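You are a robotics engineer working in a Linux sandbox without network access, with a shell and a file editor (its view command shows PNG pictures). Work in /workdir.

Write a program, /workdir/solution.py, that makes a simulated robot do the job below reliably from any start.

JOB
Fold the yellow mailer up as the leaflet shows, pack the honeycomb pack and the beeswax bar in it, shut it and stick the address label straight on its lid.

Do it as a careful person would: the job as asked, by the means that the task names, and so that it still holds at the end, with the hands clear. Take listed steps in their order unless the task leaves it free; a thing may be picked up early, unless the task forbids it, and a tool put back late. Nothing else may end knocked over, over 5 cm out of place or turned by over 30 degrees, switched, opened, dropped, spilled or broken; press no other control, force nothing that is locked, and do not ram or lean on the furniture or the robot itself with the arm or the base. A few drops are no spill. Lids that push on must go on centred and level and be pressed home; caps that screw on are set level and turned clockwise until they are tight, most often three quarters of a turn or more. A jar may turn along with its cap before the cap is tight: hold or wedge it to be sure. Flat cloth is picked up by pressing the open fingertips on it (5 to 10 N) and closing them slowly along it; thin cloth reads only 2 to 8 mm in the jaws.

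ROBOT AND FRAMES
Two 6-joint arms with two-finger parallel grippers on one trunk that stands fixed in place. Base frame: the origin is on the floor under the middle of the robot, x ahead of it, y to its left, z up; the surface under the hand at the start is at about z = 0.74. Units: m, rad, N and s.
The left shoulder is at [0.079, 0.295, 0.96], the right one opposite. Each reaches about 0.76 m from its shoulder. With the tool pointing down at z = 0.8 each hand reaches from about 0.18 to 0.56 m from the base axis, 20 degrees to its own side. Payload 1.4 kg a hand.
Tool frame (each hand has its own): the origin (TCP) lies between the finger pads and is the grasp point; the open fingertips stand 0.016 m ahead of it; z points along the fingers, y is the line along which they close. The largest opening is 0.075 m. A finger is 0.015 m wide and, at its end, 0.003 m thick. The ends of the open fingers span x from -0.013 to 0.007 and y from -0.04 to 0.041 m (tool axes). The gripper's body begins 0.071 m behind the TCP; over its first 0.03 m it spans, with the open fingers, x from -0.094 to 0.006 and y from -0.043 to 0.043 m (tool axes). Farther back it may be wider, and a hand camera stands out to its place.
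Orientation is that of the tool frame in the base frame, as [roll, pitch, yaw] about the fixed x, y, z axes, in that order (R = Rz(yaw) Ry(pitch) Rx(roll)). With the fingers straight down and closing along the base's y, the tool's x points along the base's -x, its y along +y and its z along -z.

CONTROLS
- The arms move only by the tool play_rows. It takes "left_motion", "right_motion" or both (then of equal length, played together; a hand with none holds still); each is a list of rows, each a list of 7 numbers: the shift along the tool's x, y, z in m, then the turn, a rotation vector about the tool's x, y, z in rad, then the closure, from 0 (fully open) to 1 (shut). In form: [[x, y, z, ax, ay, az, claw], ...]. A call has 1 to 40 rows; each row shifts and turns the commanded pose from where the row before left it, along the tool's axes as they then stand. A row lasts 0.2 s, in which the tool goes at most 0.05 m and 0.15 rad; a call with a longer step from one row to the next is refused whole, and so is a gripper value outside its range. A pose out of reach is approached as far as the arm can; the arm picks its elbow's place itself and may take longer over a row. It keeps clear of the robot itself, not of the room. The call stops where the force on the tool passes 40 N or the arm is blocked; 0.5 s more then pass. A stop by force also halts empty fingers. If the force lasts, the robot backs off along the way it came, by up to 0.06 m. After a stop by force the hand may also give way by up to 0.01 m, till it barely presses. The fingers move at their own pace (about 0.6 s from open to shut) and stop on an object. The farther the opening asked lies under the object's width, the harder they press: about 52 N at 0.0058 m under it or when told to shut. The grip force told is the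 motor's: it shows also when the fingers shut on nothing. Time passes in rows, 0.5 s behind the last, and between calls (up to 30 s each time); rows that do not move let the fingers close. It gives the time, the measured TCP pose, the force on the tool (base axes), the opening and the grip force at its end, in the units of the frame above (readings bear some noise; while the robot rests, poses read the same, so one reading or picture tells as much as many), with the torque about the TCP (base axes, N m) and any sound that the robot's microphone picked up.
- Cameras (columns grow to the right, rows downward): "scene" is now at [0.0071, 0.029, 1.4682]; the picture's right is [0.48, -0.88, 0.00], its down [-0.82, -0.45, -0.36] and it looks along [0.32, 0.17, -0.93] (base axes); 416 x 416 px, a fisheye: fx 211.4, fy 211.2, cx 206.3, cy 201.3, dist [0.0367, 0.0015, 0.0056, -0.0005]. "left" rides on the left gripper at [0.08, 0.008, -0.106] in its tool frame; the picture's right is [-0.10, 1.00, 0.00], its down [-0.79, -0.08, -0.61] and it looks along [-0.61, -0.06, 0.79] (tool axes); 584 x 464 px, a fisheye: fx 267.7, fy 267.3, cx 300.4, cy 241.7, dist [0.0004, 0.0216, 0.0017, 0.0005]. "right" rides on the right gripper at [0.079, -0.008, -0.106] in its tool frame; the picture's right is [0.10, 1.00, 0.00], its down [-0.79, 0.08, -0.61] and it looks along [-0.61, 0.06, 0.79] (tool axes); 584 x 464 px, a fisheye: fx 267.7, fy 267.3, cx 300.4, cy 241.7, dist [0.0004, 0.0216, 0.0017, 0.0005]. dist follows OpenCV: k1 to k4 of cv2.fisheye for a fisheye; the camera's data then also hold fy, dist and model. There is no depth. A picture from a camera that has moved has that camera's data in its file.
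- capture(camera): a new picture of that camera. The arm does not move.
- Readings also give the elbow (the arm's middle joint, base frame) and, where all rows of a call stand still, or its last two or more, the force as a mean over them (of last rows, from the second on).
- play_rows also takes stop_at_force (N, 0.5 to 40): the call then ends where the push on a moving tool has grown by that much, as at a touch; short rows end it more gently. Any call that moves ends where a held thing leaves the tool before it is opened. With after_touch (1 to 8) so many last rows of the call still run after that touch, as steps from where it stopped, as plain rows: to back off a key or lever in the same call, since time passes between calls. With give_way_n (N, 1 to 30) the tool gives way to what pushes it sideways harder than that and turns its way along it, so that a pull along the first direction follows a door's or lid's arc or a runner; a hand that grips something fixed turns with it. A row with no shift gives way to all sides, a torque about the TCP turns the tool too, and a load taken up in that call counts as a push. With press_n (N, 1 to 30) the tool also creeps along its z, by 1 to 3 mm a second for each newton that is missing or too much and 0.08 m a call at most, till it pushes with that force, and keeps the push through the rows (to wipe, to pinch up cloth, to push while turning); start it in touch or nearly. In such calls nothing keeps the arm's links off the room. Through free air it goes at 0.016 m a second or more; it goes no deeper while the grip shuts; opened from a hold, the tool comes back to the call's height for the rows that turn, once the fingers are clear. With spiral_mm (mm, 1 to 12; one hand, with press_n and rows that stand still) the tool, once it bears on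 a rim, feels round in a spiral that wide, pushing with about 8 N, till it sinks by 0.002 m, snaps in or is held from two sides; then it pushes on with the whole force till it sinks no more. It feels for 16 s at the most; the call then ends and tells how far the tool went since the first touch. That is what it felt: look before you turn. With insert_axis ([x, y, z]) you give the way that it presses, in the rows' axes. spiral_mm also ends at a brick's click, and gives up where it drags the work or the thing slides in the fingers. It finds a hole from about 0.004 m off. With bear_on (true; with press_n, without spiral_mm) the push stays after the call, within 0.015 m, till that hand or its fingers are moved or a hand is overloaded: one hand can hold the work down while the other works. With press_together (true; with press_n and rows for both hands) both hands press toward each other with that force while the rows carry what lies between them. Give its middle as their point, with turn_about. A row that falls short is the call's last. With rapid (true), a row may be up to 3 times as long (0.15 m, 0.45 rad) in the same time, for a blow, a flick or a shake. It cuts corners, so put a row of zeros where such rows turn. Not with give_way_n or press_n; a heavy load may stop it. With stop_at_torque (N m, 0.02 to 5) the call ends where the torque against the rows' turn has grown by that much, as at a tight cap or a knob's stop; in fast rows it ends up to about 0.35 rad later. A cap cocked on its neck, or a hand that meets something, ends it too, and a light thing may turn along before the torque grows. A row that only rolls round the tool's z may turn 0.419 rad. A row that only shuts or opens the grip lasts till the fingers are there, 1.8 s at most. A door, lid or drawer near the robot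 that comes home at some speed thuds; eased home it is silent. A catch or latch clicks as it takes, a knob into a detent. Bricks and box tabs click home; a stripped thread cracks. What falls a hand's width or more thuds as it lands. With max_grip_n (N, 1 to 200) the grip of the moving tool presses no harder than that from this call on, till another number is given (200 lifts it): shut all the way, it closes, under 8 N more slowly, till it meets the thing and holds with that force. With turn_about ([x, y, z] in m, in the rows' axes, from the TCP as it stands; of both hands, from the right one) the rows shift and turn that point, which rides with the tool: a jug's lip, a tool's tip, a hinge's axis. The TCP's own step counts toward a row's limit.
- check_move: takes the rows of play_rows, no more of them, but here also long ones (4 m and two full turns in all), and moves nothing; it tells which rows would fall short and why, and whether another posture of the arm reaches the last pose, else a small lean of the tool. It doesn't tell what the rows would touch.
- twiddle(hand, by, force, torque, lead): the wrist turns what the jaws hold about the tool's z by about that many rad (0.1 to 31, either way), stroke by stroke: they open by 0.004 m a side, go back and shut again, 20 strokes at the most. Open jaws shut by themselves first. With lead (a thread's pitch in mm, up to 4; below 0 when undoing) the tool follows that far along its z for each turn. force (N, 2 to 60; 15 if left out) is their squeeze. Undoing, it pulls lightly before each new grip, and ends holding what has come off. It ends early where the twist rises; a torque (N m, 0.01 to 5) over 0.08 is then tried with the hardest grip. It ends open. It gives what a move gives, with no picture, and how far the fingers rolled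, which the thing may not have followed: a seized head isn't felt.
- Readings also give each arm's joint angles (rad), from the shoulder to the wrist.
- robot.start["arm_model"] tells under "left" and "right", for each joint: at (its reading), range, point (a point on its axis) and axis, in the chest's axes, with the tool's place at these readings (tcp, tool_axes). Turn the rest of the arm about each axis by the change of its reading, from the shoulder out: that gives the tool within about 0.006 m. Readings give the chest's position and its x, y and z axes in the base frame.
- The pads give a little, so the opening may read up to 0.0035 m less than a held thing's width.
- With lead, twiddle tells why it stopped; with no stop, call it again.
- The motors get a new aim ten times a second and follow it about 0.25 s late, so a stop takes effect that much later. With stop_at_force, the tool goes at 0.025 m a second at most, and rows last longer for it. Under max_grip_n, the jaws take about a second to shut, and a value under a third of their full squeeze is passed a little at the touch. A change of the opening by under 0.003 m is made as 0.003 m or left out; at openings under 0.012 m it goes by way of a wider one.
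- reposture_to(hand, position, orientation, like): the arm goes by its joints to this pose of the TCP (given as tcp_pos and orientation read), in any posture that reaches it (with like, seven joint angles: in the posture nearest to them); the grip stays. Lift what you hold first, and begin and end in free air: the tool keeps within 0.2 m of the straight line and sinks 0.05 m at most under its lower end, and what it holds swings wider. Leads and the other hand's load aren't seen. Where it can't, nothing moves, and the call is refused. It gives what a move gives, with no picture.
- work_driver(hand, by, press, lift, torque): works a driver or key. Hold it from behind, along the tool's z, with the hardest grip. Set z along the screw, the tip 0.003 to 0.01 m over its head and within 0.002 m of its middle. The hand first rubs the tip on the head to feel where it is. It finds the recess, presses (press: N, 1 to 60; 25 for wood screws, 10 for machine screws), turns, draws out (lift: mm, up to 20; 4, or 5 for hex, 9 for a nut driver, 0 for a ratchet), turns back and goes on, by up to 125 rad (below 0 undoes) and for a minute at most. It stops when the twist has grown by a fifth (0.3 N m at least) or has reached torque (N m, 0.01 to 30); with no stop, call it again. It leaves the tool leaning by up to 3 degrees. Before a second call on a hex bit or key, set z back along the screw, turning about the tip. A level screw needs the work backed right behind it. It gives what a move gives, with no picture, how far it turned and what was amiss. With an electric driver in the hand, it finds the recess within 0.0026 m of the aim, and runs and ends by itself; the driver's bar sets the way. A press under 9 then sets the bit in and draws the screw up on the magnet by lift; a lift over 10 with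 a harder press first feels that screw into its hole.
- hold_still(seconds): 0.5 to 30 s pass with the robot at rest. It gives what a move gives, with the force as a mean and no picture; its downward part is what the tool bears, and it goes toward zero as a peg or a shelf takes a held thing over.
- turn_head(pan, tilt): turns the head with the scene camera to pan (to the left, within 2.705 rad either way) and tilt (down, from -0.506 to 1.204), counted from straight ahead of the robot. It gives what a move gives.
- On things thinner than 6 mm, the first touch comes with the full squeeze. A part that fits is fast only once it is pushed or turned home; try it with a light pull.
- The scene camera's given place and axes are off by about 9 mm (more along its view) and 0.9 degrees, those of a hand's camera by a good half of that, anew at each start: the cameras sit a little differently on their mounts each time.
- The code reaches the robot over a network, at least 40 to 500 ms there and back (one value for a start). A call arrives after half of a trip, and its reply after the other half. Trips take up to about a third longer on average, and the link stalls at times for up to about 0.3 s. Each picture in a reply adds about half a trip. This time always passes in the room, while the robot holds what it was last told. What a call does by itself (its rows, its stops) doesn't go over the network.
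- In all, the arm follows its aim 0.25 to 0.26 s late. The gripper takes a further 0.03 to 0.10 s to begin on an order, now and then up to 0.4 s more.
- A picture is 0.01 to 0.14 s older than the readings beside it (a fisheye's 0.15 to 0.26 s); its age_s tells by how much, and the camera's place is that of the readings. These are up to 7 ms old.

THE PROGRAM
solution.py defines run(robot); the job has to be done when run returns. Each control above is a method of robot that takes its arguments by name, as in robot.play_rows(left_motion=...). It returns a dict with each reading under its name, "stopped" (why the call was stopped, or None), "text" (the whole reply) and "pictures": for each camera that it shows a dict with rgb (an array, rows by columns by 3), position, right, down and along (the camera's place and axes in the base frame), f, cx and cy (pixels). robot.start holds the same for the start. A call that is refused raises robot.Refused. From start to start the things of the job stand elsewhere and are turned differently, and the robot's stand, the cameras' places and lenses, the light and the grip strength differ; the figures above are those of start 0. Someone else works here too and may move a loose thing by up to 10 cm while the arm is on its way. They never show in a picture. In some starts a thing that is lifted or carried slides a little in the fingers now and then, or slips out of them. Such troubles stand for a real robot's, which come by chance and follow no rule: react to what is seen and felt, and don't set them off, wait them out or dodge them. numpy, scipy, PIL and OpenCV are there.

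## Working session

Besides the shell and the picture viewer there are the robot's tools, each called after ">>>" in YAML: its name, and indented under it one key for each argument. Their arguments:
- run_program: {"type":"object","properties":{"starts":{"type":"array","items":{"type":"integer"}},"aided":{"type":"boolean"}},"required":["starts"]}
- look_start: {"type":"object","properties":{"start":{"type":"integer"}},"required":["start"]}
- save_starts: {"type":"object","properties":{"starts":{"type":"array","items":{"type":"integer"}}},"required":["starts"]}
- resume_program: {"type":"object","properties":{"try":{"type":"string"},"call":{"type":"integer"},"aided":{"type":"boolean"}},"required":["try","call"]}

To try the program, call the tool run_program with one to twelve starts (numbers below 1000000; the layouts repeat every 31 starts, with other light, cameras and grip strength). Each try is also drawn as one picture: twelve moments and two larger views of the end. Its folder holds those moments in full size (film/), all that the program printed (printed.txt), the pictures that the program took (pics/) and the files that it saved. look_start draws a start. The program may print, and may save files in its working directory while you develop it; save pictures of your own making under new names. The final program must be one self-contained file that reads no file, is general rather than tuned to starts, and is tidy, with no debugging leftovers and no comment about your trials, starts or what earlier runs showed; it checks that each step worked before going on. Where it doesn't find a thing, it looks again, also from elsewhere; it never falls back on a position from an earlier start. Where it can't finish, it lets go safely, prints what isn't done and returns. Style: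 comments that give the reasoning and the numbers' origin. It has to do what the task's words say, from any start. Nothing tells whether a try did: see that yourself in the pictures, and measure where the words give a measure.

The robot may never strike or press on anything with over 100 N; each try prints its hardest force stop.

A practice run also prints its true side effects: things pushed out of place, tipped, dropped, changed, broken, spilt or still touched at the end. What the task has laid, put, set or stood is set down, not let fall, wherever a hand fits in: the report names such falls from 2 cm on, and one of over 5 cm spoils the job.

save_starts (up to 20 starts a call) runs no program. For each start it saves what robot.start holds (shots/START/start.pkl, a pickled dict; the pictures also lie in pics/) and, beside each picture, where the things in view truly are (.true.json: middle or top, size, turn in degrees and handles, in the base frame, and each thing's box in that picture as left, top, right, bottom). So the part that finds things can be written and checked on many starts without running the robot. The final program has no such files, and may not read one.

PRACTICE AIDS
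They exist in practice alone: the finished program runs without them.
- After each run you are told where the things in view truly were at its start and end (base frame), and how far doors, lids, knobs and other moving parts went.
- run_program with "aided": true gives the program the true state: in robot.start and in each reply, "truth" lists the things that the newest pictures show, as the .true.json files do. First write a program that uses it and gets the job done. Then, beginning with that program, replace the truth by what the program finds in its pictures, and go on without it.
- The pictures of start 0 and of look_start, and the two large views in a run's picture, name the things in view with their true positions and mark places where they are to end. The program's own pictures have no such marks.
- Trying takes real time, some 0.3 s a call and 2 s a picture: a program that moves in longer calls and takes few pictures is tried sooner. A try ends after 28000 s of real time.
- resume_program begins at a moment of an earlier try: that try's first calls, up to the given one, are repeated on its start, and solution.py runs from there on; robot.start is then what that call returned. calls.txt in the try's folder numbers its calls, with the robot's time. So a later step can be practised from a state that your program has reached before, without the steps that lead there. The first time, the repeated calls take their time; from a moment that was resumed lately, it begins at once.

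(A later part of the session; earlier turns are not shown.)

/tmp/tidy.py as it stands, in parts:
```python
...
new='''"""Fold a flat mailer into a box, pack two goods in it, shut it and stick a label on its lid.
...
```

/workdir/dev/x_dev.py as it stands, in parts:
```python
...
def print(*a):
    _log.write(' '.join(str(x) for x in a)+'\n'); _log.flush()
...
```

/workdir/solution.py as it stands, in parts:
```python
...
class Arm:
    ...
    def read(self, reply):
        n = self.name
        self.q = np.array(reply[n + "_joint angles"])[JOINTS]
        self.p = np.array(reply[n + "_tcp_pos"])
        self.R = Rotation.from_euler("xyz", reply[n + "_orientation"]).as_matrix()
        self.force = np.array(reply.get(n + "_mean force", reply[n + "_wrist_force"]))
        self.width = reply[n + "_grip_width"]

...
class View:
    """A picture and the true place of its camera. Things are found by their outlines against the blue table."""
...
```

>>> run_program:
  starts: [3136,3137,3138,3139,3140,3142,3172,48211,170389,402777,655003,918264]

```text
start 3136: the program ran to its end; ended at 1186 s after 548 calls; force stops 0; side effects: none; picture: runs/083_start3136/film.png
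truly, at the start (base frame, m): yellow mailer middle [0.462, 0.065, 0.741], turned 159.0 degrees; honeycomb pack middle [0.324, 0.332, 0.753], turned 130.0 degrees; yellow mailer inside top [0.46, 0.061, 0.743], turned 159.0 degrees; beeswax bar middle [0.475, 0.266, 0.75], turned 71.0 degrees; address label middle [0.432, -0.396, 0.815], turned -102.0 degrees; yellow mailer right lid wing middle [0.298, -0.06, 0.741], turned to 0.0 degrees (shut 90.0, open 0.0); yellow mailer right front ear middle [0.38, 0.189, 0.741], turned to -0.0 degrees (shut 90.0, open 0.0); yellow mailer right wall top middle [0.312, 0.122, 0.741], turned to 0.0 degrees (shut 90.0, open 0.0); yellow mailer right inner wall middle [0.283, 0.134, 0.741], turned to 0.0 degrees (shut 90.0, open 0.0); yellow mailer right back ear middle [0.318, 0.027, 0.741], turned to 0.0 degrees (shut 90.0, open 0.0); yellow mailer right outer wall middle [0.343, 0.111, 0.741], turned to -0.0 degrees (shut 90.0, open 0.0); yellow mailer lid middle [0.399, -0.098, 0.741], turned to -0.0 degrees (shut 90.0, open 0.0); yellow mailer tuck flap middle [0.37, -0.175, 0.741], turned to -0.0 degrees (shut 90.0, open 0.0); yellow mailer back wall middle [0.43, -0.017, 0.741], turned to -0.0 degrees (shut 90.0, open 0.0); yellow mailer front wall middle [0.493, 0.147, 0.741], turned to 0.0 degrees (shut 90.0, open 0.0); yellow mailer left lid wing middle [0.5, -0.138, 0.741], turned to 0.0 degrees (shut 90.0, open 0.0)
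truly, at the end (base frame, m): yellow mailer middle [0.385, 0.071, 0.741], turned -47.0 degrees; address label middle [0.402, 0.051, 0.799], turned -48.0 degrees; label feeder middle [0.474, -0.404, 0.777], turned -102.0 degrees; suction nozzle middle [0.4, 0.816, 0.765], turned -90.0 degrees; yellow mailer left wall top middle [0.32, 0.14, 0.799], turned to 92.7 degrees (shut 90.0, open 0.0); yellow mailer left outer wall middle [0.318, 0.142, 0.771], turned to 89.5 degrees (shut 90.0, open 0.0)
truly, parts that move: yellow mailer right lid wing turns from 90 (shut) to 0 (open) degrees: 0 at the start, 0 to 165.1 on the way, 95.5 at the end; yellow mailer right front ear turns from 90 (shut) to 0 (open) degrees: -0 at the start, -23.3 to 155 on the way, 89.6 at the end; yellow mailer right wall top turns from 90 (shut) to 0 (open) degrees: 0 at the start, -0.2 to 99.3 on the way, 90.6 at the end; yellow mailer right inner wall turns from 90 (shut) to 0 (open) degrees: 0 at the start, 0 to 106.8 on the way, 88.7 at the end; yellow mailer right back ear turns from 90 (shut) to 0 (open) degrees: 0 at the start, 0 to 155.9 on the way, 89.5 at the end; yellow mailer right outer wall turns from 90 (shut) to 0 (open) degrees: -0 at the start, -0.1 to 90.5 on the way, 89.5 at the end; yellow mailer lid turns from 90 (shut) to 0 (open) degrees: -0 at the start, -0.3 to 91.3 on the way, 91.2 at the end; yellow mailer tuck flap turns from 90 (shut) to 0 (open) degrees: -0 at the start, -0.1 to 121.9 on the way, 88.6 at the end
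The mailer is folded, packed, shut and labelled.

start 3137: the program ran to its end; ended at 1211 s after 539 calls; force stops 0; side effects: none; picture: runs/083_start3137/film.png
truly, at the start (base frame, m): yellow mailer middle [0.455, 0.0, 0.741], turned 50.0 degrees; honeycomb pack middle [0.476, 0.297, 0.753], turned 178.0 degrees; yellow mailer inside top [0.452, 0.003, 0.743], turned 50.0 degrees; beeswax bar middle [0.348, 0.326, 0.75], turned -1.0 degrees; address label middle [0.408, -0.382, 0.815], turned -119.0 degrees; yellow mailer lid middle [0.322, 0.113, 0.741], turned to -0.0 degrees (shut 90.0, open 0.0); yellow mailer left back ear middle [0.311, -0.036, 0.741], turned to 0.0 degrees (shut 90.0, open 0.0); yellow mailer left wall top middle [0.352, -0.122, 0.741], turned to 0.0 degrees (shut 90.0, open 0.0); yellow mailer tuck flap middle [0.259, 0.167, 0.741], turned to -0.0 degrees (shut 90.0, open 0.0); yellow mailer left outer wall middle [0.373, -0.097, 0.741], turned to -0.0 degrees (shut 90.0, open 0.0); yellow mailer left inner wall middle [0.331, -0.146, 0.741], turned to 0.0 degrees (shut 90.0, open 0.0); yellow mailer right lid wing middle [0.391, 0.197, 0.741], turned to 0.0 degrees (shut 90.0, open 0.0); yellow mailer back wall middle [0.388, 0.057, 0.741], turned to -0.0 degrees (shut 90.0, open 0.0); yellow mailer left lid wing middle [0.251, 0.031, 0.741], turned to 0.0 degrees (shut 90.0, open 0.0); yellow mailer left front ear middle [0.443, -0.148, 0.741], turned to -0.0 degrees (shut 90.0, open 0.0); yellow mailer right back ear middle [0.467, 0.149, 0.741], turned to 0.0 degrees (shut 90.0, open 0.0)
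truly, at the end (base frame, m): yellow mailer middle [0.401, 0.06, 0.741], turned -49.0 degrees; address label middle [0.419, 0.043, 0.799], turned -50.0 degrees; label feeder middle [0.445, -0.403, 0.777], turned -119.0 degrees; suction nozzle middle [0.45, 0.816, 0.765], turned -90.0 degrees; yellow mailer left wall top middle [0.339, 0.132, 0.799], turned to 91.1 degrees (shut 90.0, open 0.0); yellow mailer left outer wall middle [0.337, 0.135, 0.771], turned to 89.5 degrees (shut 90.0, open 0.0)
truly, parts that move: yellow mailer lid turns from 90 (shut) to 0 (open) degrees: -0 at the start, -1.5 to 91.2 on the way, 91.2 at the end; yellow mailer left back ear turns from 90 (shut) to 0 (open) degrees: 0 at the start, 0 to 151.1 on the way, 89.5 at the end; yellow mailer left wall top turns from 90 (shut) to 0 (open) degrees: 0 at the start, -0.1 to 98.5 on the way, 91.1 at the end; yellow mailer tuck flap turns from 90 (shut) to 0 (open) degrees: -0 at the start, -0.1 to 121.9 on the way, 88.3 at the end; yellow mailer left outer wall turns from 90 (shut) to 0 (open) degrees: -0 at the start, -0 to 90.4 on the way, 89.5 at the end; yellow mailer left inner wall turns from 90 (shut) to 0 (open) degrees: 0 at the start, 0 to 105.3 on the way, 88.2 at the end; yellow mailer right lid wing turns from 90 (shut) to 0 (open) degrees: 0 at the start, 0 to 165.2 on the way, 95.8 at the end; yellow mailer back wall turns from 90 (shut) to 0 (open) degrees: -0 at the start, -0.3 to 91.3 on the way, 91.1 at the end
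The mailer is folded, packed, shut and labelled.

start 3138: the program ran to its end; ended at 1245 s after 551 calls; force stops 0; side effects: none; picture: runs/083_start3138/film.png
truly, at the start (base frame, m): yellow mailer middle [0.447, 0.04, 0.741], turned -18.0 degrees; honeycomb pack middle [0.546, 0.441, 0.753], turned 32.0 degrees; yellow mailer inside top [0.448, 0.044, 0.743], turned -18.0 degrees; beeswax bar middle [0.297, 0.312, 0.75], turned -65.0 degrees; address label middle [0.345, -0.26, 0.815], turned -75.0 degrees; yellow mailer left front ear middle [0.306, -0.006, 0.741], turned to -0.0 degrees (shut 90.0, open 0.0); yellow mailer left lid wing middle [0.398, 0.24, 0.741], turned to 0.0 degrees (shut 90.0, open 0.0); yellow mailer left outer wall middle [0.326, 0.079, 0.741], turned to -0.0 degrees (shut 90.0, open 0.0); yellow mailer left wall top middle [0.295, 0.089, 0.741], turned to 0.0 degrees (shut 90.0, open 0.0); yellow mailer front wall middle [0.421, -0.043, 0.741], turned to 0.0 degrees (shut 90.0, open 0.0); yellow mailer left back ear middle [0.358, 0.16, 0.741], turned to 0.0 degrees (shut 90.0, open 0.0); yellow mailer left inner wall middle [0.265, 0.099, 0.741], turned to 0.0 degrees (shut 90.0, open 0.0); yellow mailer tuck flap middle [0.526, 0.285, 0.741], turned to -0.0 degrees (shut 90.0, open 0.0); yellow mailer lid middle [0.5, 0.206, 0.741], turned to -0.0 degrees (shut 90.0, open 0.0); label feeder middle [0.386, -0.249, 0.777], turned -75.0 degrees; yellow mailer back wall middle [0.474, 0.124, 0.741], turned to -0.0 degrees (shut 90.0, open 0.0)
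truly, at the end (base frame, m): yellow mailer middle [0.385, 0.072, 0.741], turned -48.0 degrees; address label middle [0.398, 0.055, 0.799], turned -48.0 degrees; label feeder middle [0.386, -0.249, 0.777], turned -75.0 degrees; yellow mailer left wall top middle [0.321, 0.143, 0.799], turned to 91.0 degrees (shut 90.0, open 0.0); yellow mailer left outer wall middle [0.319, 0.145, 0.771], turned to 89.5 degrees (shut 90.0, open 0.0)
truly, parts that move: yellow mailer left front ear turns from 90 (shut) to 0 (open) degrees: -0 at the start, -23.3 to 155.1 on the way, 89.6 at the end; yellow mailer left lid wing turns from 90 (shut) to 0 (open) degrees: 0 at the start, 0 to 166.7 on the way, 96.8 at the end; yellow mailer left outer wall turns from 90 (shut) to 0 (open) degrees: -0 at the start, -0.1 to 90.4 on the way, 89.5 at the end; yellow mailer left wall top turns from 90 (shut) to 0 (open) degrees: 0 at the start, 0 to 99 on the way, 91 at the end; yellow mailer front wall turns from 90 (shut) to 0 (open) degrees: 0 at the start, 0 to 144.7 on the way, 89.3 at the end; yellow mailer left back ear turns from 90 (shut) to 0 (open) degrees: 0 at the start, 0 to 153.2 on the way, 89.5 at the end; yellow mailer left inner wall turns from 90 (shut) to 0 (open) degrees: 0 at the start, 0 to 103.9 on the way, 88.2 at the end; yellow mailer tuck flap turns from 90 (shut) to 0 (open) degrees: -0 at the start, -0.4 to 120.7 on the way, 88.6 at the end
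The mailer is folded, packed, shut and labelled.

start 3139: the program ran to its end; ended at 1336 s after 580 calls; force stops 1, the hardest at 40 N; side effects: hp label is still touched; picture: runs/083_start3139/film.png
truly, at the start (base frame, m): yellow mailer middle [0.393, 0.112, 0.741], turned 117.0 degrees; honeycomb pack middle [0.553, 0.401, 0.753], turned 6.0 degrees; yellow mailer inside top [0.39, 0.111, 0.743], turned 117.0 degrees; beeswax bar middle [0.4, 0.381, 0.75], turned -61.0 degrees; address label middle [0.326, -0.194, 0.815], turned -73.0 degrees; yellow mailer left lid wing middle [0.285, -0.063, 0.741], turned to 0.0 degrees (shut 90.0, open 0.0); yellow mailer lid middle [0.238, 0.034, 0.741], turned to -0.0 degrees (shut 90.0, open 0.0); yellow mailer left back ear middle [0.37, -0.035, 0.741], turned to 0.0 degrees (shut 90.0, open 0.0); yellow mailer tuck flap middle [0.164, -0.003, 0.741], turned to -0.0 degrees (shut 90.0, open 0.0); yellow mailer back wall middle [0.315, 0.073, 0.741], turned to -0.0 degrees (shut 90.0, open 0.0); label feeder middle [0.367, -0.182, 0.777], turned -73.0 degrees; yellow mailer right lid wing middle [0.188, 0.13, 0.741], turned to 0.0 degrees (shut 90.0, open 0.0); yellow mailer left outer wall middle [0.451, -0.002, 0.741], turned to -0.0 degrees (shut 90.0, open 0.0); yellow mailer left wall top middle [0.465, -0.03, 0.741], turned to 0.0 degrees (shut 90.0, open 0.0); yellow mailer right back ear middle [0.262, 0.181, 0.741], turned to 0.0 degrees (shut 90.0, open 0.0); yellow mailer left inner wall middle [0.48, -0.059, 0.741], turned to 0.0 degrees (shut 90.0, open 0.0)
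truly, at the end (base frame, m): yellow mailer middle [0.382, 0.067, 0.741], turned -48.0 degrees; address label middle [0.221, -0.525, 0.954], turned 140.0 degrees; label feeder middle [0.367, -0.182, 0.777], turned -73.0 degrees; yellow mailer left wall top middle [0.318, 0.137, 0.8], turned to 89.3 degrees (shut 90.0, open 0.0); yellow mailer left outer wall middle [0.316, 0.14, 0.771], turned to 89.5 degrees (shut 90.0, open 0.0)
truly, parts that move: yellow mailer left lid wing turns from 90 (shut) to 0 (open) degrees: 0 at the start, 0 to 165.4 on the way, 95.9 at the end; yellow mailer lid turns from 90 (shut) to 0 (open) degrees: -0 at the start, -0.9 to 90 on the way, 90 at the end; yellow mailer left back ear turns from 90 (shut) to 0 (open) degrees: 0 at the start, 0 to 152.5 on the way, 89.5 at the end; yellow mailer tuck flap turns from 90 (shut) to 0 (open) degrees: -0 at the start, -0.3 to 119.2 on the way, 89.6 at the end; yellow mailer back wall turns from 90 (shut) to 0 (open) degrees: -0 at the start, -0.1 to 91.3 on the way, 91.2 at the end; yellow mailer right lid wing turns from 90 (shut) to 0 (open) degrees: 0 at the start, 0 to 165.9 on the way, 96.4 at the end; yellow mailer left outer wall turns from 90 (shut) to 0 (open) degrees: -0 at the start, -0 to 90.4 on the way, 89.5 at the end; yellow mailer left wall top turns from 90 (shut) to 0 (open) degrees: 0 at the start, -0.3 to 98.4 on the way, 89.3 at the end
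Trying again: the label is not in the hand
Trying again: the right hand does not reach there
Trying again: the right hand does not reach there
Trying again: the right hand does not reach there
Trying again: the right hand does not reach there
Stopped: the label could not be taken. Not done: stick the label on.

start 3140: the program ran to its end; ended at 1213 s after 532 calls; force stops 0; side effects: none; picture: runs/083_start3140/film.png
truly, at the start (base frame, m): yellow mailer middle [0.401, -0.023, 0.741], turned -131.0 degrees; honeycomb pack middle [0.389, 0.322, 0.753], turned -110.0 degrees; yellow mailer inside top [0.404, -0.026, 0.743], turned -131.0 degrees; beeswax bar middle [0.54, 0.26, 0.75], turned -31.0 degrees; address label middle [0.46, -0.429, 0.815], turned -55.0 degrees; yellow mailer right outer wall middle [0.318, -0.119, 0.741], turned to -0.0 degrees (shut 90.0, open 0.0); yellow mailer right wall top middle [0.296, -0.143, 0.741], turned to 0.0 degrees (shut 90.0, open 0.0); yellow mailer right inner wall middle [0.275, -0.167, 0.741], turned to 0.0 degrees (shut 90.0, open 0.0); yellow mailer front wall middle [0.335, 0.035, 0.741], turned to 0.0 degrees (shut 90.0, open 0.0); yellow mailer right front ear middle [0.256, -0.057, 0.741], turned to -0.0 degrees (shut 90.0, open 0.0); yellow mailer right back ear middle [0.387, -0.171, 0.741], turned to 0.0 degrees (shut 90.0, open 0.0); yellow mailer left front ear middle [0.416, 0.125, 0.741], turned to -0.0 degrees (shut 90.0, open 0.0); yellow mailer back wall middle [0.468, -0.081, 0.741], turned to -0.0 degrees (shut 90.0, open 0.0); yellow mailer left outer wall middle [0.485, 0.073, 0.741], turned to -0.0 degrees (shut 90.0, open 0.0); yellow mailer right lid wing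 middle [0.462, -0.22, 0.741], turned to 0.0 degrees (shut 90.0, open 0.0); yellow mailer left wall top middle [0.507, 0.097, 0.741], turned to 0.0 degrees (shut 90.0, open 0.0)
truly, at the end (base frame, m): yellow mailer middle [0.38, 0.062, 0.741], turned -48.0 degrees; address label middle [0.392, 0.047, 0.799], turned -48.0 degrees; label feeder middle [0.495, -0.404, 0.777], turned -55.0 degrees; suction nozzle middle [0.45, 0.816, 0.765], turned -90.0 degrees; yellow mailer left wall top middle [0.316, 0.133, 0.799], turned to 91.2 degrees (shut 90.0, open 0.0); yellow mailer left outer wall middle [0.314, 0.136, 0.771], turned to 89.5 degrees (shut 90.0, open 0.0)
truly, parts that move: yellow mailer right outer wall turns from 90 (shut) to 0 (open) degrees: -0 at the start, -0 to 90.4 on the way, 89.5 at the end; yellow mailer right wall top turns from 90 (shut) to 0 (open) degrees: 0 at the start, 0 to 99.2 on the way, 90.6 at the end; yellow mailer right inner wall turns from 90 (shut) to 0 (open) degrees: 0 at the start, 0 to 106.8 on the way, 88.7 at the end; yellow mailer front wall turns from 90 (shut) to 0 (open) degrees: 0 at the start, 0 to 146.7 on the way, 89.3 at the end; yellow mailer right front ear turns from 90 (shut) to 0 (open) degrees: -0 at the start, -27.9 to 155.3 on the way, 89.6 at the end; yellow mailer right back ear turns from 90 (shut) to 0 (open) degrees: 0 at the start, 0 to 154.4 on the way, 89.5 at the end; yellow mailer left front ear turns from 90 (shut) to 0 (open) degrees: -0 at the start, -27.9 to 155.5 on the way, 89.6 at the end; yellow mailer back wall turns from 90 (shut) to 0 (open) degrees: -0 at the start, -0 to 91.3 on the way, 91.1 at the end
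The mailer is folded, packed, shut and labelled.

start 3142: the program ran to its end; ended at 1190 s after 540 calls; force stops 0; side effects: none; picture: runs/083_start3142/film.png
truly, at the start (base frame, m): yellow mailer middle [0.444, -0.156, 0.741], turned -121.0 degrees; honeycomb pack middle [0.57, 0.262, 0.753], turned 104.0 degrees; yellow mailer inside top [0.448, -0.158, 0.743], turned -121.0 degrees; beeswax bar middle [0.428, 0.095, 0.75], turned 24.0 degrees; address label middle [0.473, -0.472, 0.815], turned -70.0 degrees; yellow mailer right outer wall middle [0.379, -0.266, 0.741], turned to -0.0 degrees (shut 90.0, open 0.0); yellow mailer right front ear middle [0.308, -0.216, 0.741], turned to -0.0 degrees (shut 90.0, open 0.0); yellow mailer right wall top middle [0.362, -0.293, 0.741], turned to 0.0 degrees (shut 90.0, open 0.0); yellow mailer right inner wall middle [0.346, -0.321, 0.741], turned to 0.0 degrees (shut 90.0, open 0.0); yellow mailer right back ear middle [0.456, -0.305, 0.741], turned to 0.0 degrees (shut 90.0, open 0.0); yellow mailer front wall middle [0.369, -0.111, 0.741], turned to 0.0 degrees (shut 90.0, open 0.0); yellow mailer back wall middle [0.52, -0.201, 0.741], turned to -0.0 degrees (shut 90.0, open 0.0); yellow mailer right lid wing middle [0.539, -0.339, 0.741], turned to 0.0 degrees (shut 90.0, open 0.0); label feeder middle [0.513, -0.457, 0.777], turned -70.0 degrees; yellow mailer lid middle [0.594, -0.246, 0.741], turned to -0.0 degrees (shut 90.0, open 0.0); yellow mailer left front ear middle [0.432, -0.008, 0.741], turned to -0.0 degrees (shut 90.0, open 0.0)
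truly, at the end (base frame, m): yellow mailer middle [0.41, 0.063, 0.741], turned -49.0 degrees; address label middle [0.424, 0.046, 0.799], turned -49.0 degrees; label feeder middle [0.513, -0.457, 0.777], turned -70.0 degrees; suction nozzle middle [0.5, 0.766, 0.765], turned -90.0 degrees; yellow mailer left wall top middle [0.347, 0.134, 0.8], turned to 89.7 degrees (shut 90.0, open 0.0)
truly, parts that move: yellow mailer right outer wall turns from 90 (shut) to 0 (open) degrees: -0 at the start, -0 to 90.5 on the way, 89.5 at the end; yellow mailer right front ear turns from 90 (shut) to 0 (open) degrees: -0 at the start, -27.7 to 154.8 on the way, 89.6 at the end; yellow mailer right wall top turns from 90 (shut) to 0 (open) degrees: 0 at the start, 0 to 99.2 on the way, 92.7 at the end; yellow mailer right inner wall turns from 90 (shut) to 0 (open) degrees: 0 at the start, -0.1 to 110.6 on the way, 86.6 at the end; yellow mailer right back ear turns from 90 (shut) to 0 (open) degrees: 0 at the start, 0 to 155.2 on the way, 89.5 at the end; yellow mailer front wall turns from 90 (shut) to 0 (open) degrees: 0 at the start, 0 to 146.3 on the way, 89.3 at the end; yellow mailer back wall turns from 90 (shut) to 0 (open) degrees: -0 at the start, -1.6 to 91.3 on the way, 91.1 at the end; yellow mailer right lid wing turns from 90 (shut) to 0 (open) degrees: 0 at the start, 0 to 165 on the way, 95.7 at the end
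Trying again: a thing has slipped out of the fingers
The mailer is folded, packed, shut and labelled.

start 3172: the program ran to its end; ended at 1147 s after 519 calls; force stops 0; side effects: none; picture: runs/083_start3172/film.png
truly, at the start (base frame, m): yellow mailer middle [0.377, 0.179, 0.741], turned -81.0 degrees; honeycomb pack middle [0.388, 0.483, 0.753], turned -52.0 degrees; yellow mailer inside top [0.381, 0.18, 0.743], turned -81.0 degrees; beeswax bar middle [0.497, 0.451, 0.75], turned 52.0 degrees; address label middle [0.386, -0.244, 0.815], turned -74.0 degrees; yellow mailer right front ear middle [0.311, 0.045, 0.741], turned to -0.0 degrees (shut 90.0, open 0.0); yellow mailer left inner wall middle [0.347, 0.368, 0.741], turned to 0.0 degrees (shut 90.0, open 0.0); yellow mailer left wall top middle [0.352, 0.337, 0.741], turned to 0.0 degrees (shut 90.0, open 0.0); yellow mailer left outer wall middle [0.357, 0.305, 0.741], turned to -0.0 degrees (shut 90.0, open 0.0); yellow mailer right outer wall middle [0.398, 0.053, 0.741], turned to -0.0 degrees (shut 90.0, open 0.0); yellow mailer front wall middle [0.291, 0.165, 0.741], turned to 0.0 degrees (shut 90.0, open 0.0); yellow mailer right wall top middle [0.403, 0.021, 0.741], turned to 0.0 degrees (shut 90.0, open 0.0); yellow mailer left front ear middle [0.272, 0.284, 0.741], turned to -0.0 degrees (shut 90.0, open 0.0); yellow mailer right inner wall middle [0.408, -0.01, 0.741], turned to 0.0 degrees (shut 90.0, open 0.0); yellow mailer left back ear middle [0.443, 0.312, 0.741], turned to 0.0 degrees (shut 90.0, open 0.0); yellow mailer right back ear middle [0.482, 0.073, 0.741], turned to 0.0 degrees (shut 90.0, open 0.0)
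truly, at the end (base frame, m): yellow mailer middle [0.379, 0.073, 0.741], turned -48.0 degrees; address label middle [0.395, 0.057, 0.799], turned -48.0 degrees; label feeder middle [0.427, -0.233, 0.777], turned -74.0 degrees; yellow mailer left wall top middle [0.316, 0.144, 0.8], turned to 88.7 degrees (shut 90.0, open 0.0); yellow mailer left outer wall middle [0.313, 0.146, 0.771], turned to 89.5 degrees (shut 90.0, open 0.0)
truly, parts that move: yellow mailer right front ear turns from 90 (shut) to 0 (open) degrees: -0 at the start, -24 to 155.4 on the way, 89.6 at the end; yellow mailer left inner wall turns from 90 (shut) to 0 (open) degrees: 0 at the start, 0 to 110.7 on the way, 90.5 at the end; yellow mailer left wall top turns from 90 (shut) to 0 (open) degrees: 0 at the start, 0 to 98.6 on the way, 88.7 at the end; yellow mailer left outer wall turns from 90 (shut) to 0 (open) degrees: -0 at the start, -0 to 90.4 on the way, 89.5 at the end; yellow mailer right outer wall turns from 90 (shut) to 0 (open) degrees: -0 at the start, -0 to 90.5 on the way, 89.5 at the end; yellow mailer front wall turns from 90 (shut) to 0 (open) degrees: 0 at the start, 0 to 144.9 on the way, 89.3 at the end; yellow mailer right wall top turns from 90 (shut) to 0 (open) degrees: 0 at the start, 0 to 98.1 on the way, 92.5 at the end; yellow mailer left front ear turns from 90 (shut) to 0 (open) degrees: -0 at the start, -24 to 155.1 on the way, 89.6 at the end
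The mailer is folded, packed, shut and labelled.

start 48211: the program ran to its end; ended at 1291 s after 564 calls; force stops 0; side effects: none; picture: runs/083_start48211/film.png
truly, at the start (base frame, m): yellow mailer middle [0.455, 0.0, 0.741], turned 50.0 degrees; honeycomb pack middle [0.476, 0.297, 0.753], turned 177.0 degrees; yellow mailer inside top [0.452, 0.003, 0.743], turned 50.0 degrees; beeswax bar middle [0.349, 0.326, 0.75], turned -1.0 degrees; address label middle [0.408, -0.382, 0.815], turned -119.0 degrees; yellow mailer right lid wing middle [0.391, 0.196, 0.741], turned to 0.0 degrees (shut 90.0, open 0.0); yellow mailer left inner wall middle [0.331, -0.146, 0.741], turned to 0.0 degrees (shut 90.0, open 0.0); yellow mailer left wall top middle [0.352, -0.122, 0.741], turned to 0.0 degrees (shut 90.0, open 0.0); yellow mailer left outer wall middle [0.373, -0.097, 0.741], turned to -0.0 degrees (shut 90.0, open 0.0); yellow mailer lid middle [0.322, 0.113, 0.741], turned to -0.0 degrees (shut 90.0, open 0.0); yellow mailer left back ear middle [0.311, -0.036, 0.741], turned to 0.0 degrees (shut 90.0, open 0.0); yellow mailer tuck flap middle [0.259, 0.167, 0.741], turned to -0.0 degrees (shut 90.0, open 0.0); yellow mailer right back ear middle [0.467, 0.149, 0.741], turned to 0.0 degrees (shut 90.0, open 0.0); yellow mailer back wall middle [0.388, 0.057, 0.741], turned to -0.0 degrees (shut 90.0, open 0.0); yellow mailer left front ear middle [0.443, -0.148, 0.741], turned to -0.0 degrees (shut 90.0, open 0.0); yellow mailer left lid wing middle [0.251, 0.031, 0.741], turned to 0.0 degrees (shut 90.0, open 0.0)
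truly, at the end (base frame, m): yellow mailer middle [0.401, 0.062, 0.741], turned -50.0 degrees; address label middle [0.417, 0.047, 0.799], turned -50.0 degrees; label feeder middle [0.445, -0.403, 0.777], turned -119.0 degrees; suction nozzle middle [0.45, 0.816, 0.765], turned -90.0 degrees; yellow mailer left wall top middle [0.339, 0.134, 0.8], turned to 89.8 degrees (shut 90.0, open 0.0); yellow mailer left outer wall middle [0.337, 0.137, 0.771], turned to 89.5 degrees (shut 90.0, open 0.0)
truly, parts that move: yellow mailer right lid wing turns from 90 (shut) to 0 (open) degrees: 0 at the start, 0 to 166.5 on the way, 96.8 at the end; yellow mailer left inner wall turns from 90 (shut) to 0 (open) degrees: 0 at the start, 0 to 107 on the way, 89.5 at the end; yellow mailer left wall top turns from 90 (shut) to 0 (open) degrees: 0 at the start, -0.2 to 98.4 on the way, 89.8 at the end; yellow mailer left outer wall turns from 90 (shut) to 0 (open) degrees: -0 at the start, -0 to 90.4 on the way, 89.5 at the end; yellow mailer lid turns from 90 (shut) to 0 (open) degrees: -0 at the start, -0.4 to 91.4 on the way, 91.3 at the end; yellow mailer left back ear turns from 90 (shut) to 0 (open) degrees: 0 at the start, 0 to 148.9 on the way, 89.5 at the end; yellow mailer tuck flap turns from 90 (shut) to 0 (open) degrees: -0 at the start, -0.6 to 123.6 on the way, 88.2 at the end; yellow mailer right back ear turns from 90 (shut) to 0 (open) degrees: 0 at the start, 0 to 155.2 on the way, 89.5 at the end
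The mailer is folded, packed, shut and labelled.

start 170389: the program ran to its end; ended at 1227 s after 528 calls; force stops 0; side effects: none; picture: runs/083_start170389/film.png
truly, at the start (base frame, m): yellow mailer middle [0.365, 0.019, 0.741], turned -85.0 degrees; honeycomb pack middle [0.504, 0.275, 0.753], turned 177.0 degrees; yellow mailer inside top [0.369, 0.02, 0.743], turned -85.0 degrees; beeswax bar middle [0.482, 0.368, 0.75], turned 90.0 degrees; address label middle [0.419, -0.298, 0.815], turned -80.0 degrees; yellow mailer right front ear middle [0.289, -0.109, 0.741], turned to -0.0 degrees (shut 90.0, open 0.0); yellow mailer right outer wall middle [0.376, -0.108, 0.741], turned to -0.0 degrees (shut 90.0, open 0.0); yellow mailer right wall top middle [0.379, -0.14, 0.741], turned to 0.0 degrees (shut 90.0, open 0.0); yellow mailer right inner wall middle [0.382, -0.171, 0.741], turned to 0.0 degrees (shut 90.0, open 0.0); yellow mailer left inner wall middle [0.347, 0.21, 0.741], turned to 0.0 degrees (shut 90.0, open 0.0); yellow mailer front wall middle [0.277, 0.012, 0.741], turned to 0.0 degrees (shut 90.0, open 0.0); yellow mailer left wall top middle [0.35, 0.179, 0.741], turned to 0.0 degrees (shut 90.0, open 0.0); yellow mailer left outer wall middle [0.353, 0.146, 0.741], turned to -0.0 degrees (shut 90.0, open 0.0); yellow mailer right back ear middle [0.462, -0.093, 0.741], turned to 0.0 degrees (shut 90.0, open 0.0); yellow mailer left front ear middle [0.268, 0.132, 0.741], turned to -0.0 degrees (shut 90.0, open 0.0); yellow mailer left back ear middle [0.44, 0.148, 0.741], turned to 0.0 degrees (shut 90.0, open 0.0)
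truly, at the end (base frame, m): yellow mailer middle [0.394, 0.064, 0.741], turned -49.0 degrees; address label middle [0.411, 0.047, 0.799], turned -49.0 degrees; label feeder middle [0.462, -0.291, 0.777], turned -80.0 degrees; yellow mailer left wall top middle [0.331, 0.135, 0.799], turned to 91.6 degrees (shut 90.0, open 0.0); yellow mailer left outer wall middle [0.329, 0.138, 0.771], turned to 89.5 degrees (shut 90.0, open 0.0)
truly, parts that move: yellow mailer right front ear turns from 90 (shut) to 0 (open) degrees: -0 at the start, -24.6 to 155.5 on the way, 89.6 at the end; yellow mailer right outer wall turns from 90 (shut) to 0 (open) degrees: -0 at the start, -0 to 90.4 on the way, 89.5 at the end; yellow mailer right wall top turns from 90 (shut) to 0 (open) degrees: 0 at the start, 0 to 99.4 on the way, 92.9 at the end; yellow mailer right inner wall turns from 90 (shut) to 0 (open) degrees: 0 at the start, 0 to 108.4 on the way, 86.3 at the end; yellow mailer left inner wall turns from 90 (shut) to 0 (open) degrees: 0 at the start, 0 to 109.5 on the way, 87.6 at the end; yellow mailer front wall turns from 90 (shut) to 0 (open) degrees: 0 at the start, 0 to 145.1 on the way, 89.3 at the end; yellow mailer left wall top turns from 90 (shut) to 0 (open) degrees: 0 at the start, -0.2 to 99.2 on the way, 91.6 at the end; yellow mailer left outer wall turns from 90 (shut) to 0 (open) degrees: -0 at the start, -0 to 90.4 on the way, 89.5 at the end
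The mailer is folded, packed, shut and labelled.

start 402777: the program ran to its end; ended at 1572 s after 573 calls; force stops 0; side effects: none; picture: runs/083_start402777/film.png
truly, at the start (base frame, m): yellow mailer middle [0.448, 0.128, 0.741], turned 95.0 degrees; honeycomb pack middle [0.441, 0.42, 0.753], turned -107.0 degrees; yellow mailer inside top [0.444, 0.128, 0.743], turned 95.0 degrees; beeswax bar middle [0.585, 0.376, 0.75], turned 16.0 degrees; address label middle [0.482, -0.247, 0.815], turned -115.0 degrees; yellow mailer left lid wing middle [0.282, 0.006, 0.741], turned to 0.0 degrees (shut 90.0, open 0.0); yellow mailer right back ear middle [0.352, 0.242, 0.741], turned to 0.0 degrees (shut 90.0, open 0.0); yellow mailer right lid wing middle [0.264, 0.222, 0.741], turned to 0.0 degrees (shut 90.0, open 0.0); yellow mailer left back ear middle [0.371, 0.0, 0.741], turned to 0.0 degrees (shut 90.0, open 0.0); yellow mailer right wall top middle [0.435, 0.287, 0.741], turned to 0.0 degrees (shut 90.0, open 0.0); yellow mailer right outer wall middle [0.438, 0.255, 0.741], turned to -0.0 degrees (shut 90.0, open 0.0); yellow mailer right inner wall middle [0.432, 0.319, 0.741], turned to 0.0 degrees (shut 90.0, open 0.0); yellow mailer lid middle [0.274, 0.114, 0.741], turned to -0.0 degrees (shut 90.0, open 0.0); yellow mailer back wall middle [0.36, 0.121, 0.741], turned to -0.0 degrees (shut 90.0, open 0.0); yellow mailer tuck flap middle [0.192, 0.107, 0.741], turned to -0.0 degrees (shut 90.0, open 0.0); yellow mailer left wall top middle [0.461, -0.031, 0.741], turned to 0.0 degrees (shut 90.0, open 0.0)
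truly, at the end (base frame, m): yellow mailer middle [0.375, 0.083, 0.741], turned -47.0 degrees; address label middle [0.388, 0.066, 0.799], turned -48.0 degrees; yellow mailer left wall top middle [0.31, 0.152, 0.799], turned to 93.0 degrees (shut 90.0, open 0.0); label feeder middle [0.521, -0.266, 0.777], turned -115.0 degrees; yellow mailer left outer wall middle [0.308, 0.155, 0.771], turned to 89.5 degrees (shut 90.0, open 0.0)
truly, parts that move: yellow mailer left lid wing turns from 90 (shut) to 0 (open) degrees: 0 at the start, 0 to 166.9 on the way, 96.5 at the end; yellow mailer right back ear turns from 90 (shut) to 0 (open) degrees: 0 at the start, 0 to 152.8 on the way, 89.5 at the end; yellow mailer right lid wing turns from 90 (shut) to 0 (open) degrees: 0 at the start, 0 to 165.2 on the way, 96.3 at the end; yellow mailer left back ear turns from 90 (shut) to 0 (open) degrees: 0 at the start, 0 to 153.7 on the way, 89.5 at the end; yellow mailer right wall top turns from 90 (shut) to 0 (open) degrees: 0 at the start, 0 to 99.1 on the way, 90.1 at the end; yellow mailer right outer wall turns from 90 (shut) to 0 (open) degrees: -0 at the start, -0 to 90.5 on the way, 89.5 at the end; yellow mailer right inner wall turns from 90 (shut) to 0 (open) degrees: 0 at the start, -0.1 to 107.2 on the way, 89.2 at the end; yellow mailer lid turns from 90 (shut) to 0 (open) degrees: -0 at the start, -0.6 to 91.3 on the way, 91.2 at the end
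Trying again: a thing has slipped out of the fingers
The mailer is folded, packed, shut and labelled.

start 655003: the program ran to its end; ended at 1212 s after 565 calls; force stops 1, the hardest at 40 N; side effects: none; picture: runs/083_start655003/film.png
truly, at the start (base frame, m): yellow mailer middle [0.395, -0.03, 0.741], turned -84.0 degrees; honeycomb pack middle [0.286, 0.279, 0.753], turned -176.0 degrees; yellow mailer inside top [0.399, -0.03, 0.743], turned -84.0 degrees; beeswax bar middle [0.433, 0.297, 0.75], turned 156.0 degrees; address label middle [0.427, -0.411, 0.815], turned -71.0 degrees; yellow mailer left front ear middle [0.297, 0.081, 0.741], turned to -0.0 degrees (shut 90.0, open 0.0); yellow mailer right front ear middle [0.321, -0.159, 0.741], turned to -0.0 degrees (shut 90.0, open 0.0); yellow mailer right outer wall middle [0.408, -0.157, 0.741], turned to -0.0 degrees (shut 90.0, open 0.0); yellow mailer right wall top middle [0.411, -0.189, 0.741], turned to 0.0 degrees (shut 90.0, open 0.0); yellow mailer left wall top middle [0.379, 0.129, 0.741], turned to 0.0 degrees (shut 90.0, open 0.0); yellow mailer right inner wall middle [0.415, -0.221, 0.741], turned to 0.0 degrees (shut 90.0, open 0.0); yellow mailer left outer wall middle [0.382, 0.097, 0.741], turned to -0.0 degrees (shut 90.0, open 0.0); yellow mailer left inner wall middle [0.376, 0.16, 0.741], turned to 0.0 degrees (shut 90.0, open 0.0); yellow mailer right back ear middle [0.494, -0.142, 0.741], turned to 0.0 degrees (shut 90.0, open 0.0); yellow mailer front wall middle [0.308, -0.039, 0.741], turned to 0.0 degrees (shut 90.0, open 0.0); yellow mailer left back ear middle [0.469, 0.099, 0.741], turned to 0.0 degrees (shut 90.0, open 0.0)
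truly, at the end (base frame, m): yellow mailer middle [0.385, 0.078, 0.741], turned -48.0 degrees; address label middle [0.399, 0.061, 0.799], turned -47.0 degrees; label feeder middle [0.467, -0.397, 0.777], turned -71.0 degrees; suction nozzle middle [0.4, 0.766, 0.765], turned -90.0 degrees; yellow mailer left wall top middle [0.32, 0.148, 0.799], turned to 92.1 degrees (shut 90.0, open 0.0); yellow mailer left outer wall middle [0.318, 0.15, 0.771], turned to 89.5 degrees (shut 90.0, open 0.0)
truly, parts that move: yellow mailer left front ear turns from 90 (shut) to 0 (open) degrees: -0 at the start, -25.2 to 156 on the way, 89.6 at the end; yellow mailer right front ear turns from 90 (shut) to 0 (open) degrees: -0 at the start, -25.2 to 155 on the way, 89.6 at the end; yellow mailer right outer wall turns from 90 (shut) to 0 (open) degrees: -0 at the start, -0 to 90.4 on the way, 89.5 at the end; yellow mailer right wall top turns from 90 (shut) to 0 (open) degrees: 0 at the start, -0.1 to 98.8 on the way, 92.8 at the end; yellow mailer left wall top turns from 90 (shut) to 0 (open) degrees: 0 at the start, -0.1 to 98.3 on the way, 92.1 at the end; yellow mailer right inner wall turns from 90 (shut) to 0 (open) degrees: 0 at the start, -0.1 to 110.7 on the way, 86.5 at the end; yellow mailer left outer wall turns from 90 (shut) to 0 (open) degrees: -0 at the start, -0 to 90.4 on the way, 89.5 at the end; yellow mailer left inner wall turns from 90 (shut) to 0 (open) degrees: 0 at the start, 0 to 109.1 on the way, 87.2 at the end
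The mailer is folded, packed, shut and labelled.

start 918264: the program ran to its end; ended at 1232 s after 540 calls; force stops 0; side effects: none; picture: runs/083_start918264/film.png
truly, at the start (base frame, m): yellow mailer middle [0.365, 0.019, 0.741], turned -85.0 degrees; honeycomb pack middle [0.504, 0.275, 0.753], turned 177.0 degrees; yellow mailer inside top [0.369, 0.02, 0.743], turned -85.0 degrees; beeswax bar middle [0.482, 0.368, 0.75], turned 90.0 degrees; address label middle [0.419, -0.299, 0.815], turned -80.0 degrees; yellow mailer right front ear middle [0.289, -0.109, 0.741], turned to -0.0 degrees (shut 90.0, open 0.0); yellow mailer front wall middle [0.277, 0.011, 0.741], turned to 0.0 degrees (shut 90.0, open 0.0); yellow mailer right outer wall middle [0.376, -0.108, 0.741], turned to -0.0 degrees (shut 90.0, open 0.0); yellow mailer right wall top middle [0.379, -0.14, 0.741], turned to 0.0 degrees (shut 90.0, open 0.0); yellow mailer right inner wall middle [0.382, -0.172, 0.741], turned to 0.0 degrees (shut 90.0, open 0.0); yellow mailer left front ear middle [0.268, 0.132, 0.741], turned to -0.0 degrees (shut 90.0, open 0.0); yellow mailer right back ear middle [0.462, -0.093, 0.741], turned to 0.0 degrees (shut 90.0, open 0.0); yellow mailer back wall middle [0.453, 0.027, 0.741], turned to -0.0 degrees (shut 90.0, open 0.0); yellow mailer left outer wall middle [0.353, 0.146, 0.741], turned to -0.0 degrees (shut 90.0, open 0.0); yellow mailer left wall top middle [0.35, 0.179, 0.741], turned to 0.0 degrees (shut 90.0, open 0.0); yellow mailer left back ear middle [0.44, 0.148, 0.741], turned to 0.0 degrees (shut 90.0, open 0.0)
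truly, at the end (base frame, m): yellow mailer middle [0.394, 0.062, 0.741], turned -50.0 degrees; address label middle [0.409, 0.045, 0.799], turned -49.0 degrees; label feeder middle [0.462, -0.291, 0.777], turned -80.0 degrees; yellow mailer left wall top middle [0.332, 0.135, 0.8], turned to 89.8 degrees (shut 90.0, open 0.0); yellow mailer left outer wall middle [0.33, 0.138, 0.771], turned to 89.5 degrees (shut 90.0, open 0.0)
truly, parts that move: yellow mailer right front ear turns from 90 (shut) to 0 (open) degrees: -0 at the start, -27.9 to 155.5 on the way, 89.6 at the end; yellow mailer front wall turns from 90 (shut) to 0 (open) degrees: 0 at the start, 0 to 146.4 on the way, 89.3 at the end; yellow mailer right outer wall turns from 90 (shut) to 0 (open) degrees: -0 at the start, -0 to 90.5 on the way, 89.5 at the end; yellow mailer right wall top turns from 90 (shut) to 0 (open) degrees: 0 at the start, -0.1 to 99.2 on the way, 92.5 at the end; yellow mailer right inner wall turns from 90 (shut) to 0 (open) degrees: 0 at the start, 0 to 108.1 on the way, 86.7 at the end; yellow mailer left front ear turns from 90 (shut) to 0 (open) degrees: -0 at the start, -27.9 to 155.9 on the way, 89.6 at the end; yellow mailer right back ear turns from 90 (shut) to 0 (open) degrees: 0 at the start, 0 to 155.9 on the way, 89.5 at the end; yellow mailer back wall turns from 90 (shut) to 0 (open) degrees: -0 at the start, -1.4 to 91.3 on the way, 91.1 at the end
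The mailer is folded, packed, shut and labelled.
```

```bash
cd /workdir/runs/083_start3139; ls pics/*.png | tail -22 | tr '\n' ' '; tail -40 calls.txt | tr '\n' ';'; python3 - <<'E'
from PIL import Image
import glob
W=Image.new('RGB',(1168,464))
r=sorted(glob.glob('pics/*_right.png'))[-1];l=sorted(glob.glob('pics/*_left.png'))[-1];print(r,l)
W.paste(Image.open(r),(0,0));W.paste(Image.open(l),(584,0))
W.save('/workdir/dev/v.png')
E
```

```text
pics/495_scene.png pics/500_scene.png pics/511_scene.png pics/513_scene.png pics/553_scene.png pics/554_left.png pics/556_scene.png pics/559_scene.png pics/564_scene.png pics/565_scene.png pics/567_right.png pics/575_scene.png pics/576_left.png pics/581_scene.png pics/585_scene.png pics/589_scene.png pics/593_scene.png pics/597_scene.png pics/601_scene.png pics/605_scene.png pics/609_scene.png pics/613_scene.png 541 1276.5 s play_rows;542 1277.8 s play_rows;543 1279.1 s play_rows;544 1285.9 s play_rows;545 1286.1 s capture;546 1287.7 s play_rows;547 1289.0 s play_rows;548 1290.9 s play_rows;549 1291.1 s capture;550 1293.4 s play_rows;551 1294.7 s play_rows;552 1296.6 s play_rows;553 1296.8 s capture;554 1298.5 s play_rows;555 1299.8 s play_rows;556 1301.9 s play_rows;557 1302.1 s capture;558 1304.7 s play_rows;559 1306.0 s play_rows;560 1308.1 s play_rows;561 1308.3 s capture;562 1310.1 s play_rows;563 1311.3 s play_rows;564 1313.5 s play_rows;565 1313.6 s capture;566 1316.2 s play_rows;567 1317.4 s play_rows;568 1319.6 s play_rows;569 1319.8 s capture;570 1321.5 s play_rows;571 1322.8 s play_rows;572 1325.0 s play_rows;573 1325.1 s capture;574 1327.3 s play_rows;575 1328.6 s play_rows;576 1330.8 s play_rows;577 1331.0 s capture;578 1332.7 s play_rows;579 1334.0 s play_rows;580 1336.2 s play_rows;pics/567_right.png pics/576_left.png
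```

View /workdir/dev/v.png

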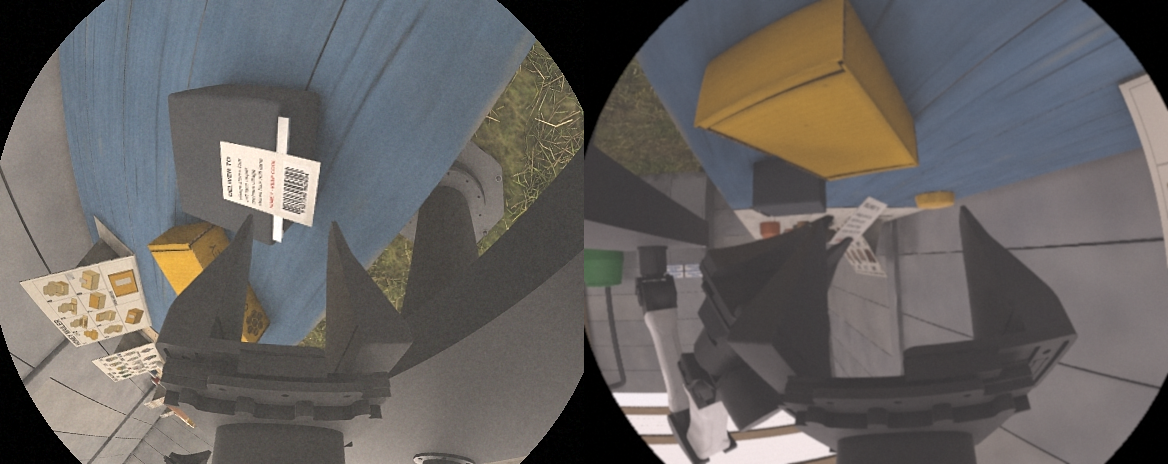

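```bash
cd /workdir/dev; cat > /tmp/lab.py <<'E'
import glob,json,numpy as np,cv2,sys
from PIL import Image,ImageDraw
exec(open('/workdir/solution.py').read())
fs=[]
for d in sorted(glob.glob('/workdir/runs/08[123]_start*')):
    r=sorted(glob.glob(d+'/pics/*_right.png'))[-1]
    l=[f for f in sorted(glob.glob(d+'/pics/*_left.png')) if f.split('/')[-1]>r.split('/')[-1]]
    fs+=l[:1]
W=Image.new('RGB',(1260,880))
for k,f in enumerate(fs):
    rgb=np.array(Image.open(f).convert('RGB'));v=View(dict(rgb=rgb),0,0)
    sl=np.s_[160:270,205:345]
    s=v.signs['white'][sl]
    a=np.clip(v.paper[sl],0,255).astype(np.uint8)
    im=np.dstack([a,a,a]);im[s>0,2]//=2;im[s==0,1]//=2
    W.paste(Image.fromarray(rgb[sl]),(k%9*140,k//9*220));W.paste(Image.fromarray(im),(k%9*140,k//9*220+110))
    ImageDraw.Draw(W).text((k%9*140+2,k//9*220+2),f.split('start')[1].split('/')[0],fill='white')
W.save('/workdir/dev/v.png');print(len(fs))
E
python3 /tmp/lab.py; cat ../runs/083_start3139/pics/576_left.json | head -c 700
```

```text
36
{"position": [0.336, 0.2866, 0.8962], "right": [0.9116, 0.4097, 0.0348], "down": [0.0061, -0.0982, 0.9951], "along": [0.4111, -0.907, -0.092], "f": 267.7, "cx": 300.4, "cy": 241.7, "fy": 267.3, "dist": [0.0004, 0.0216, 0.0017, 0.0005], "model": "fisheye", "age_s": 0.218}
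```

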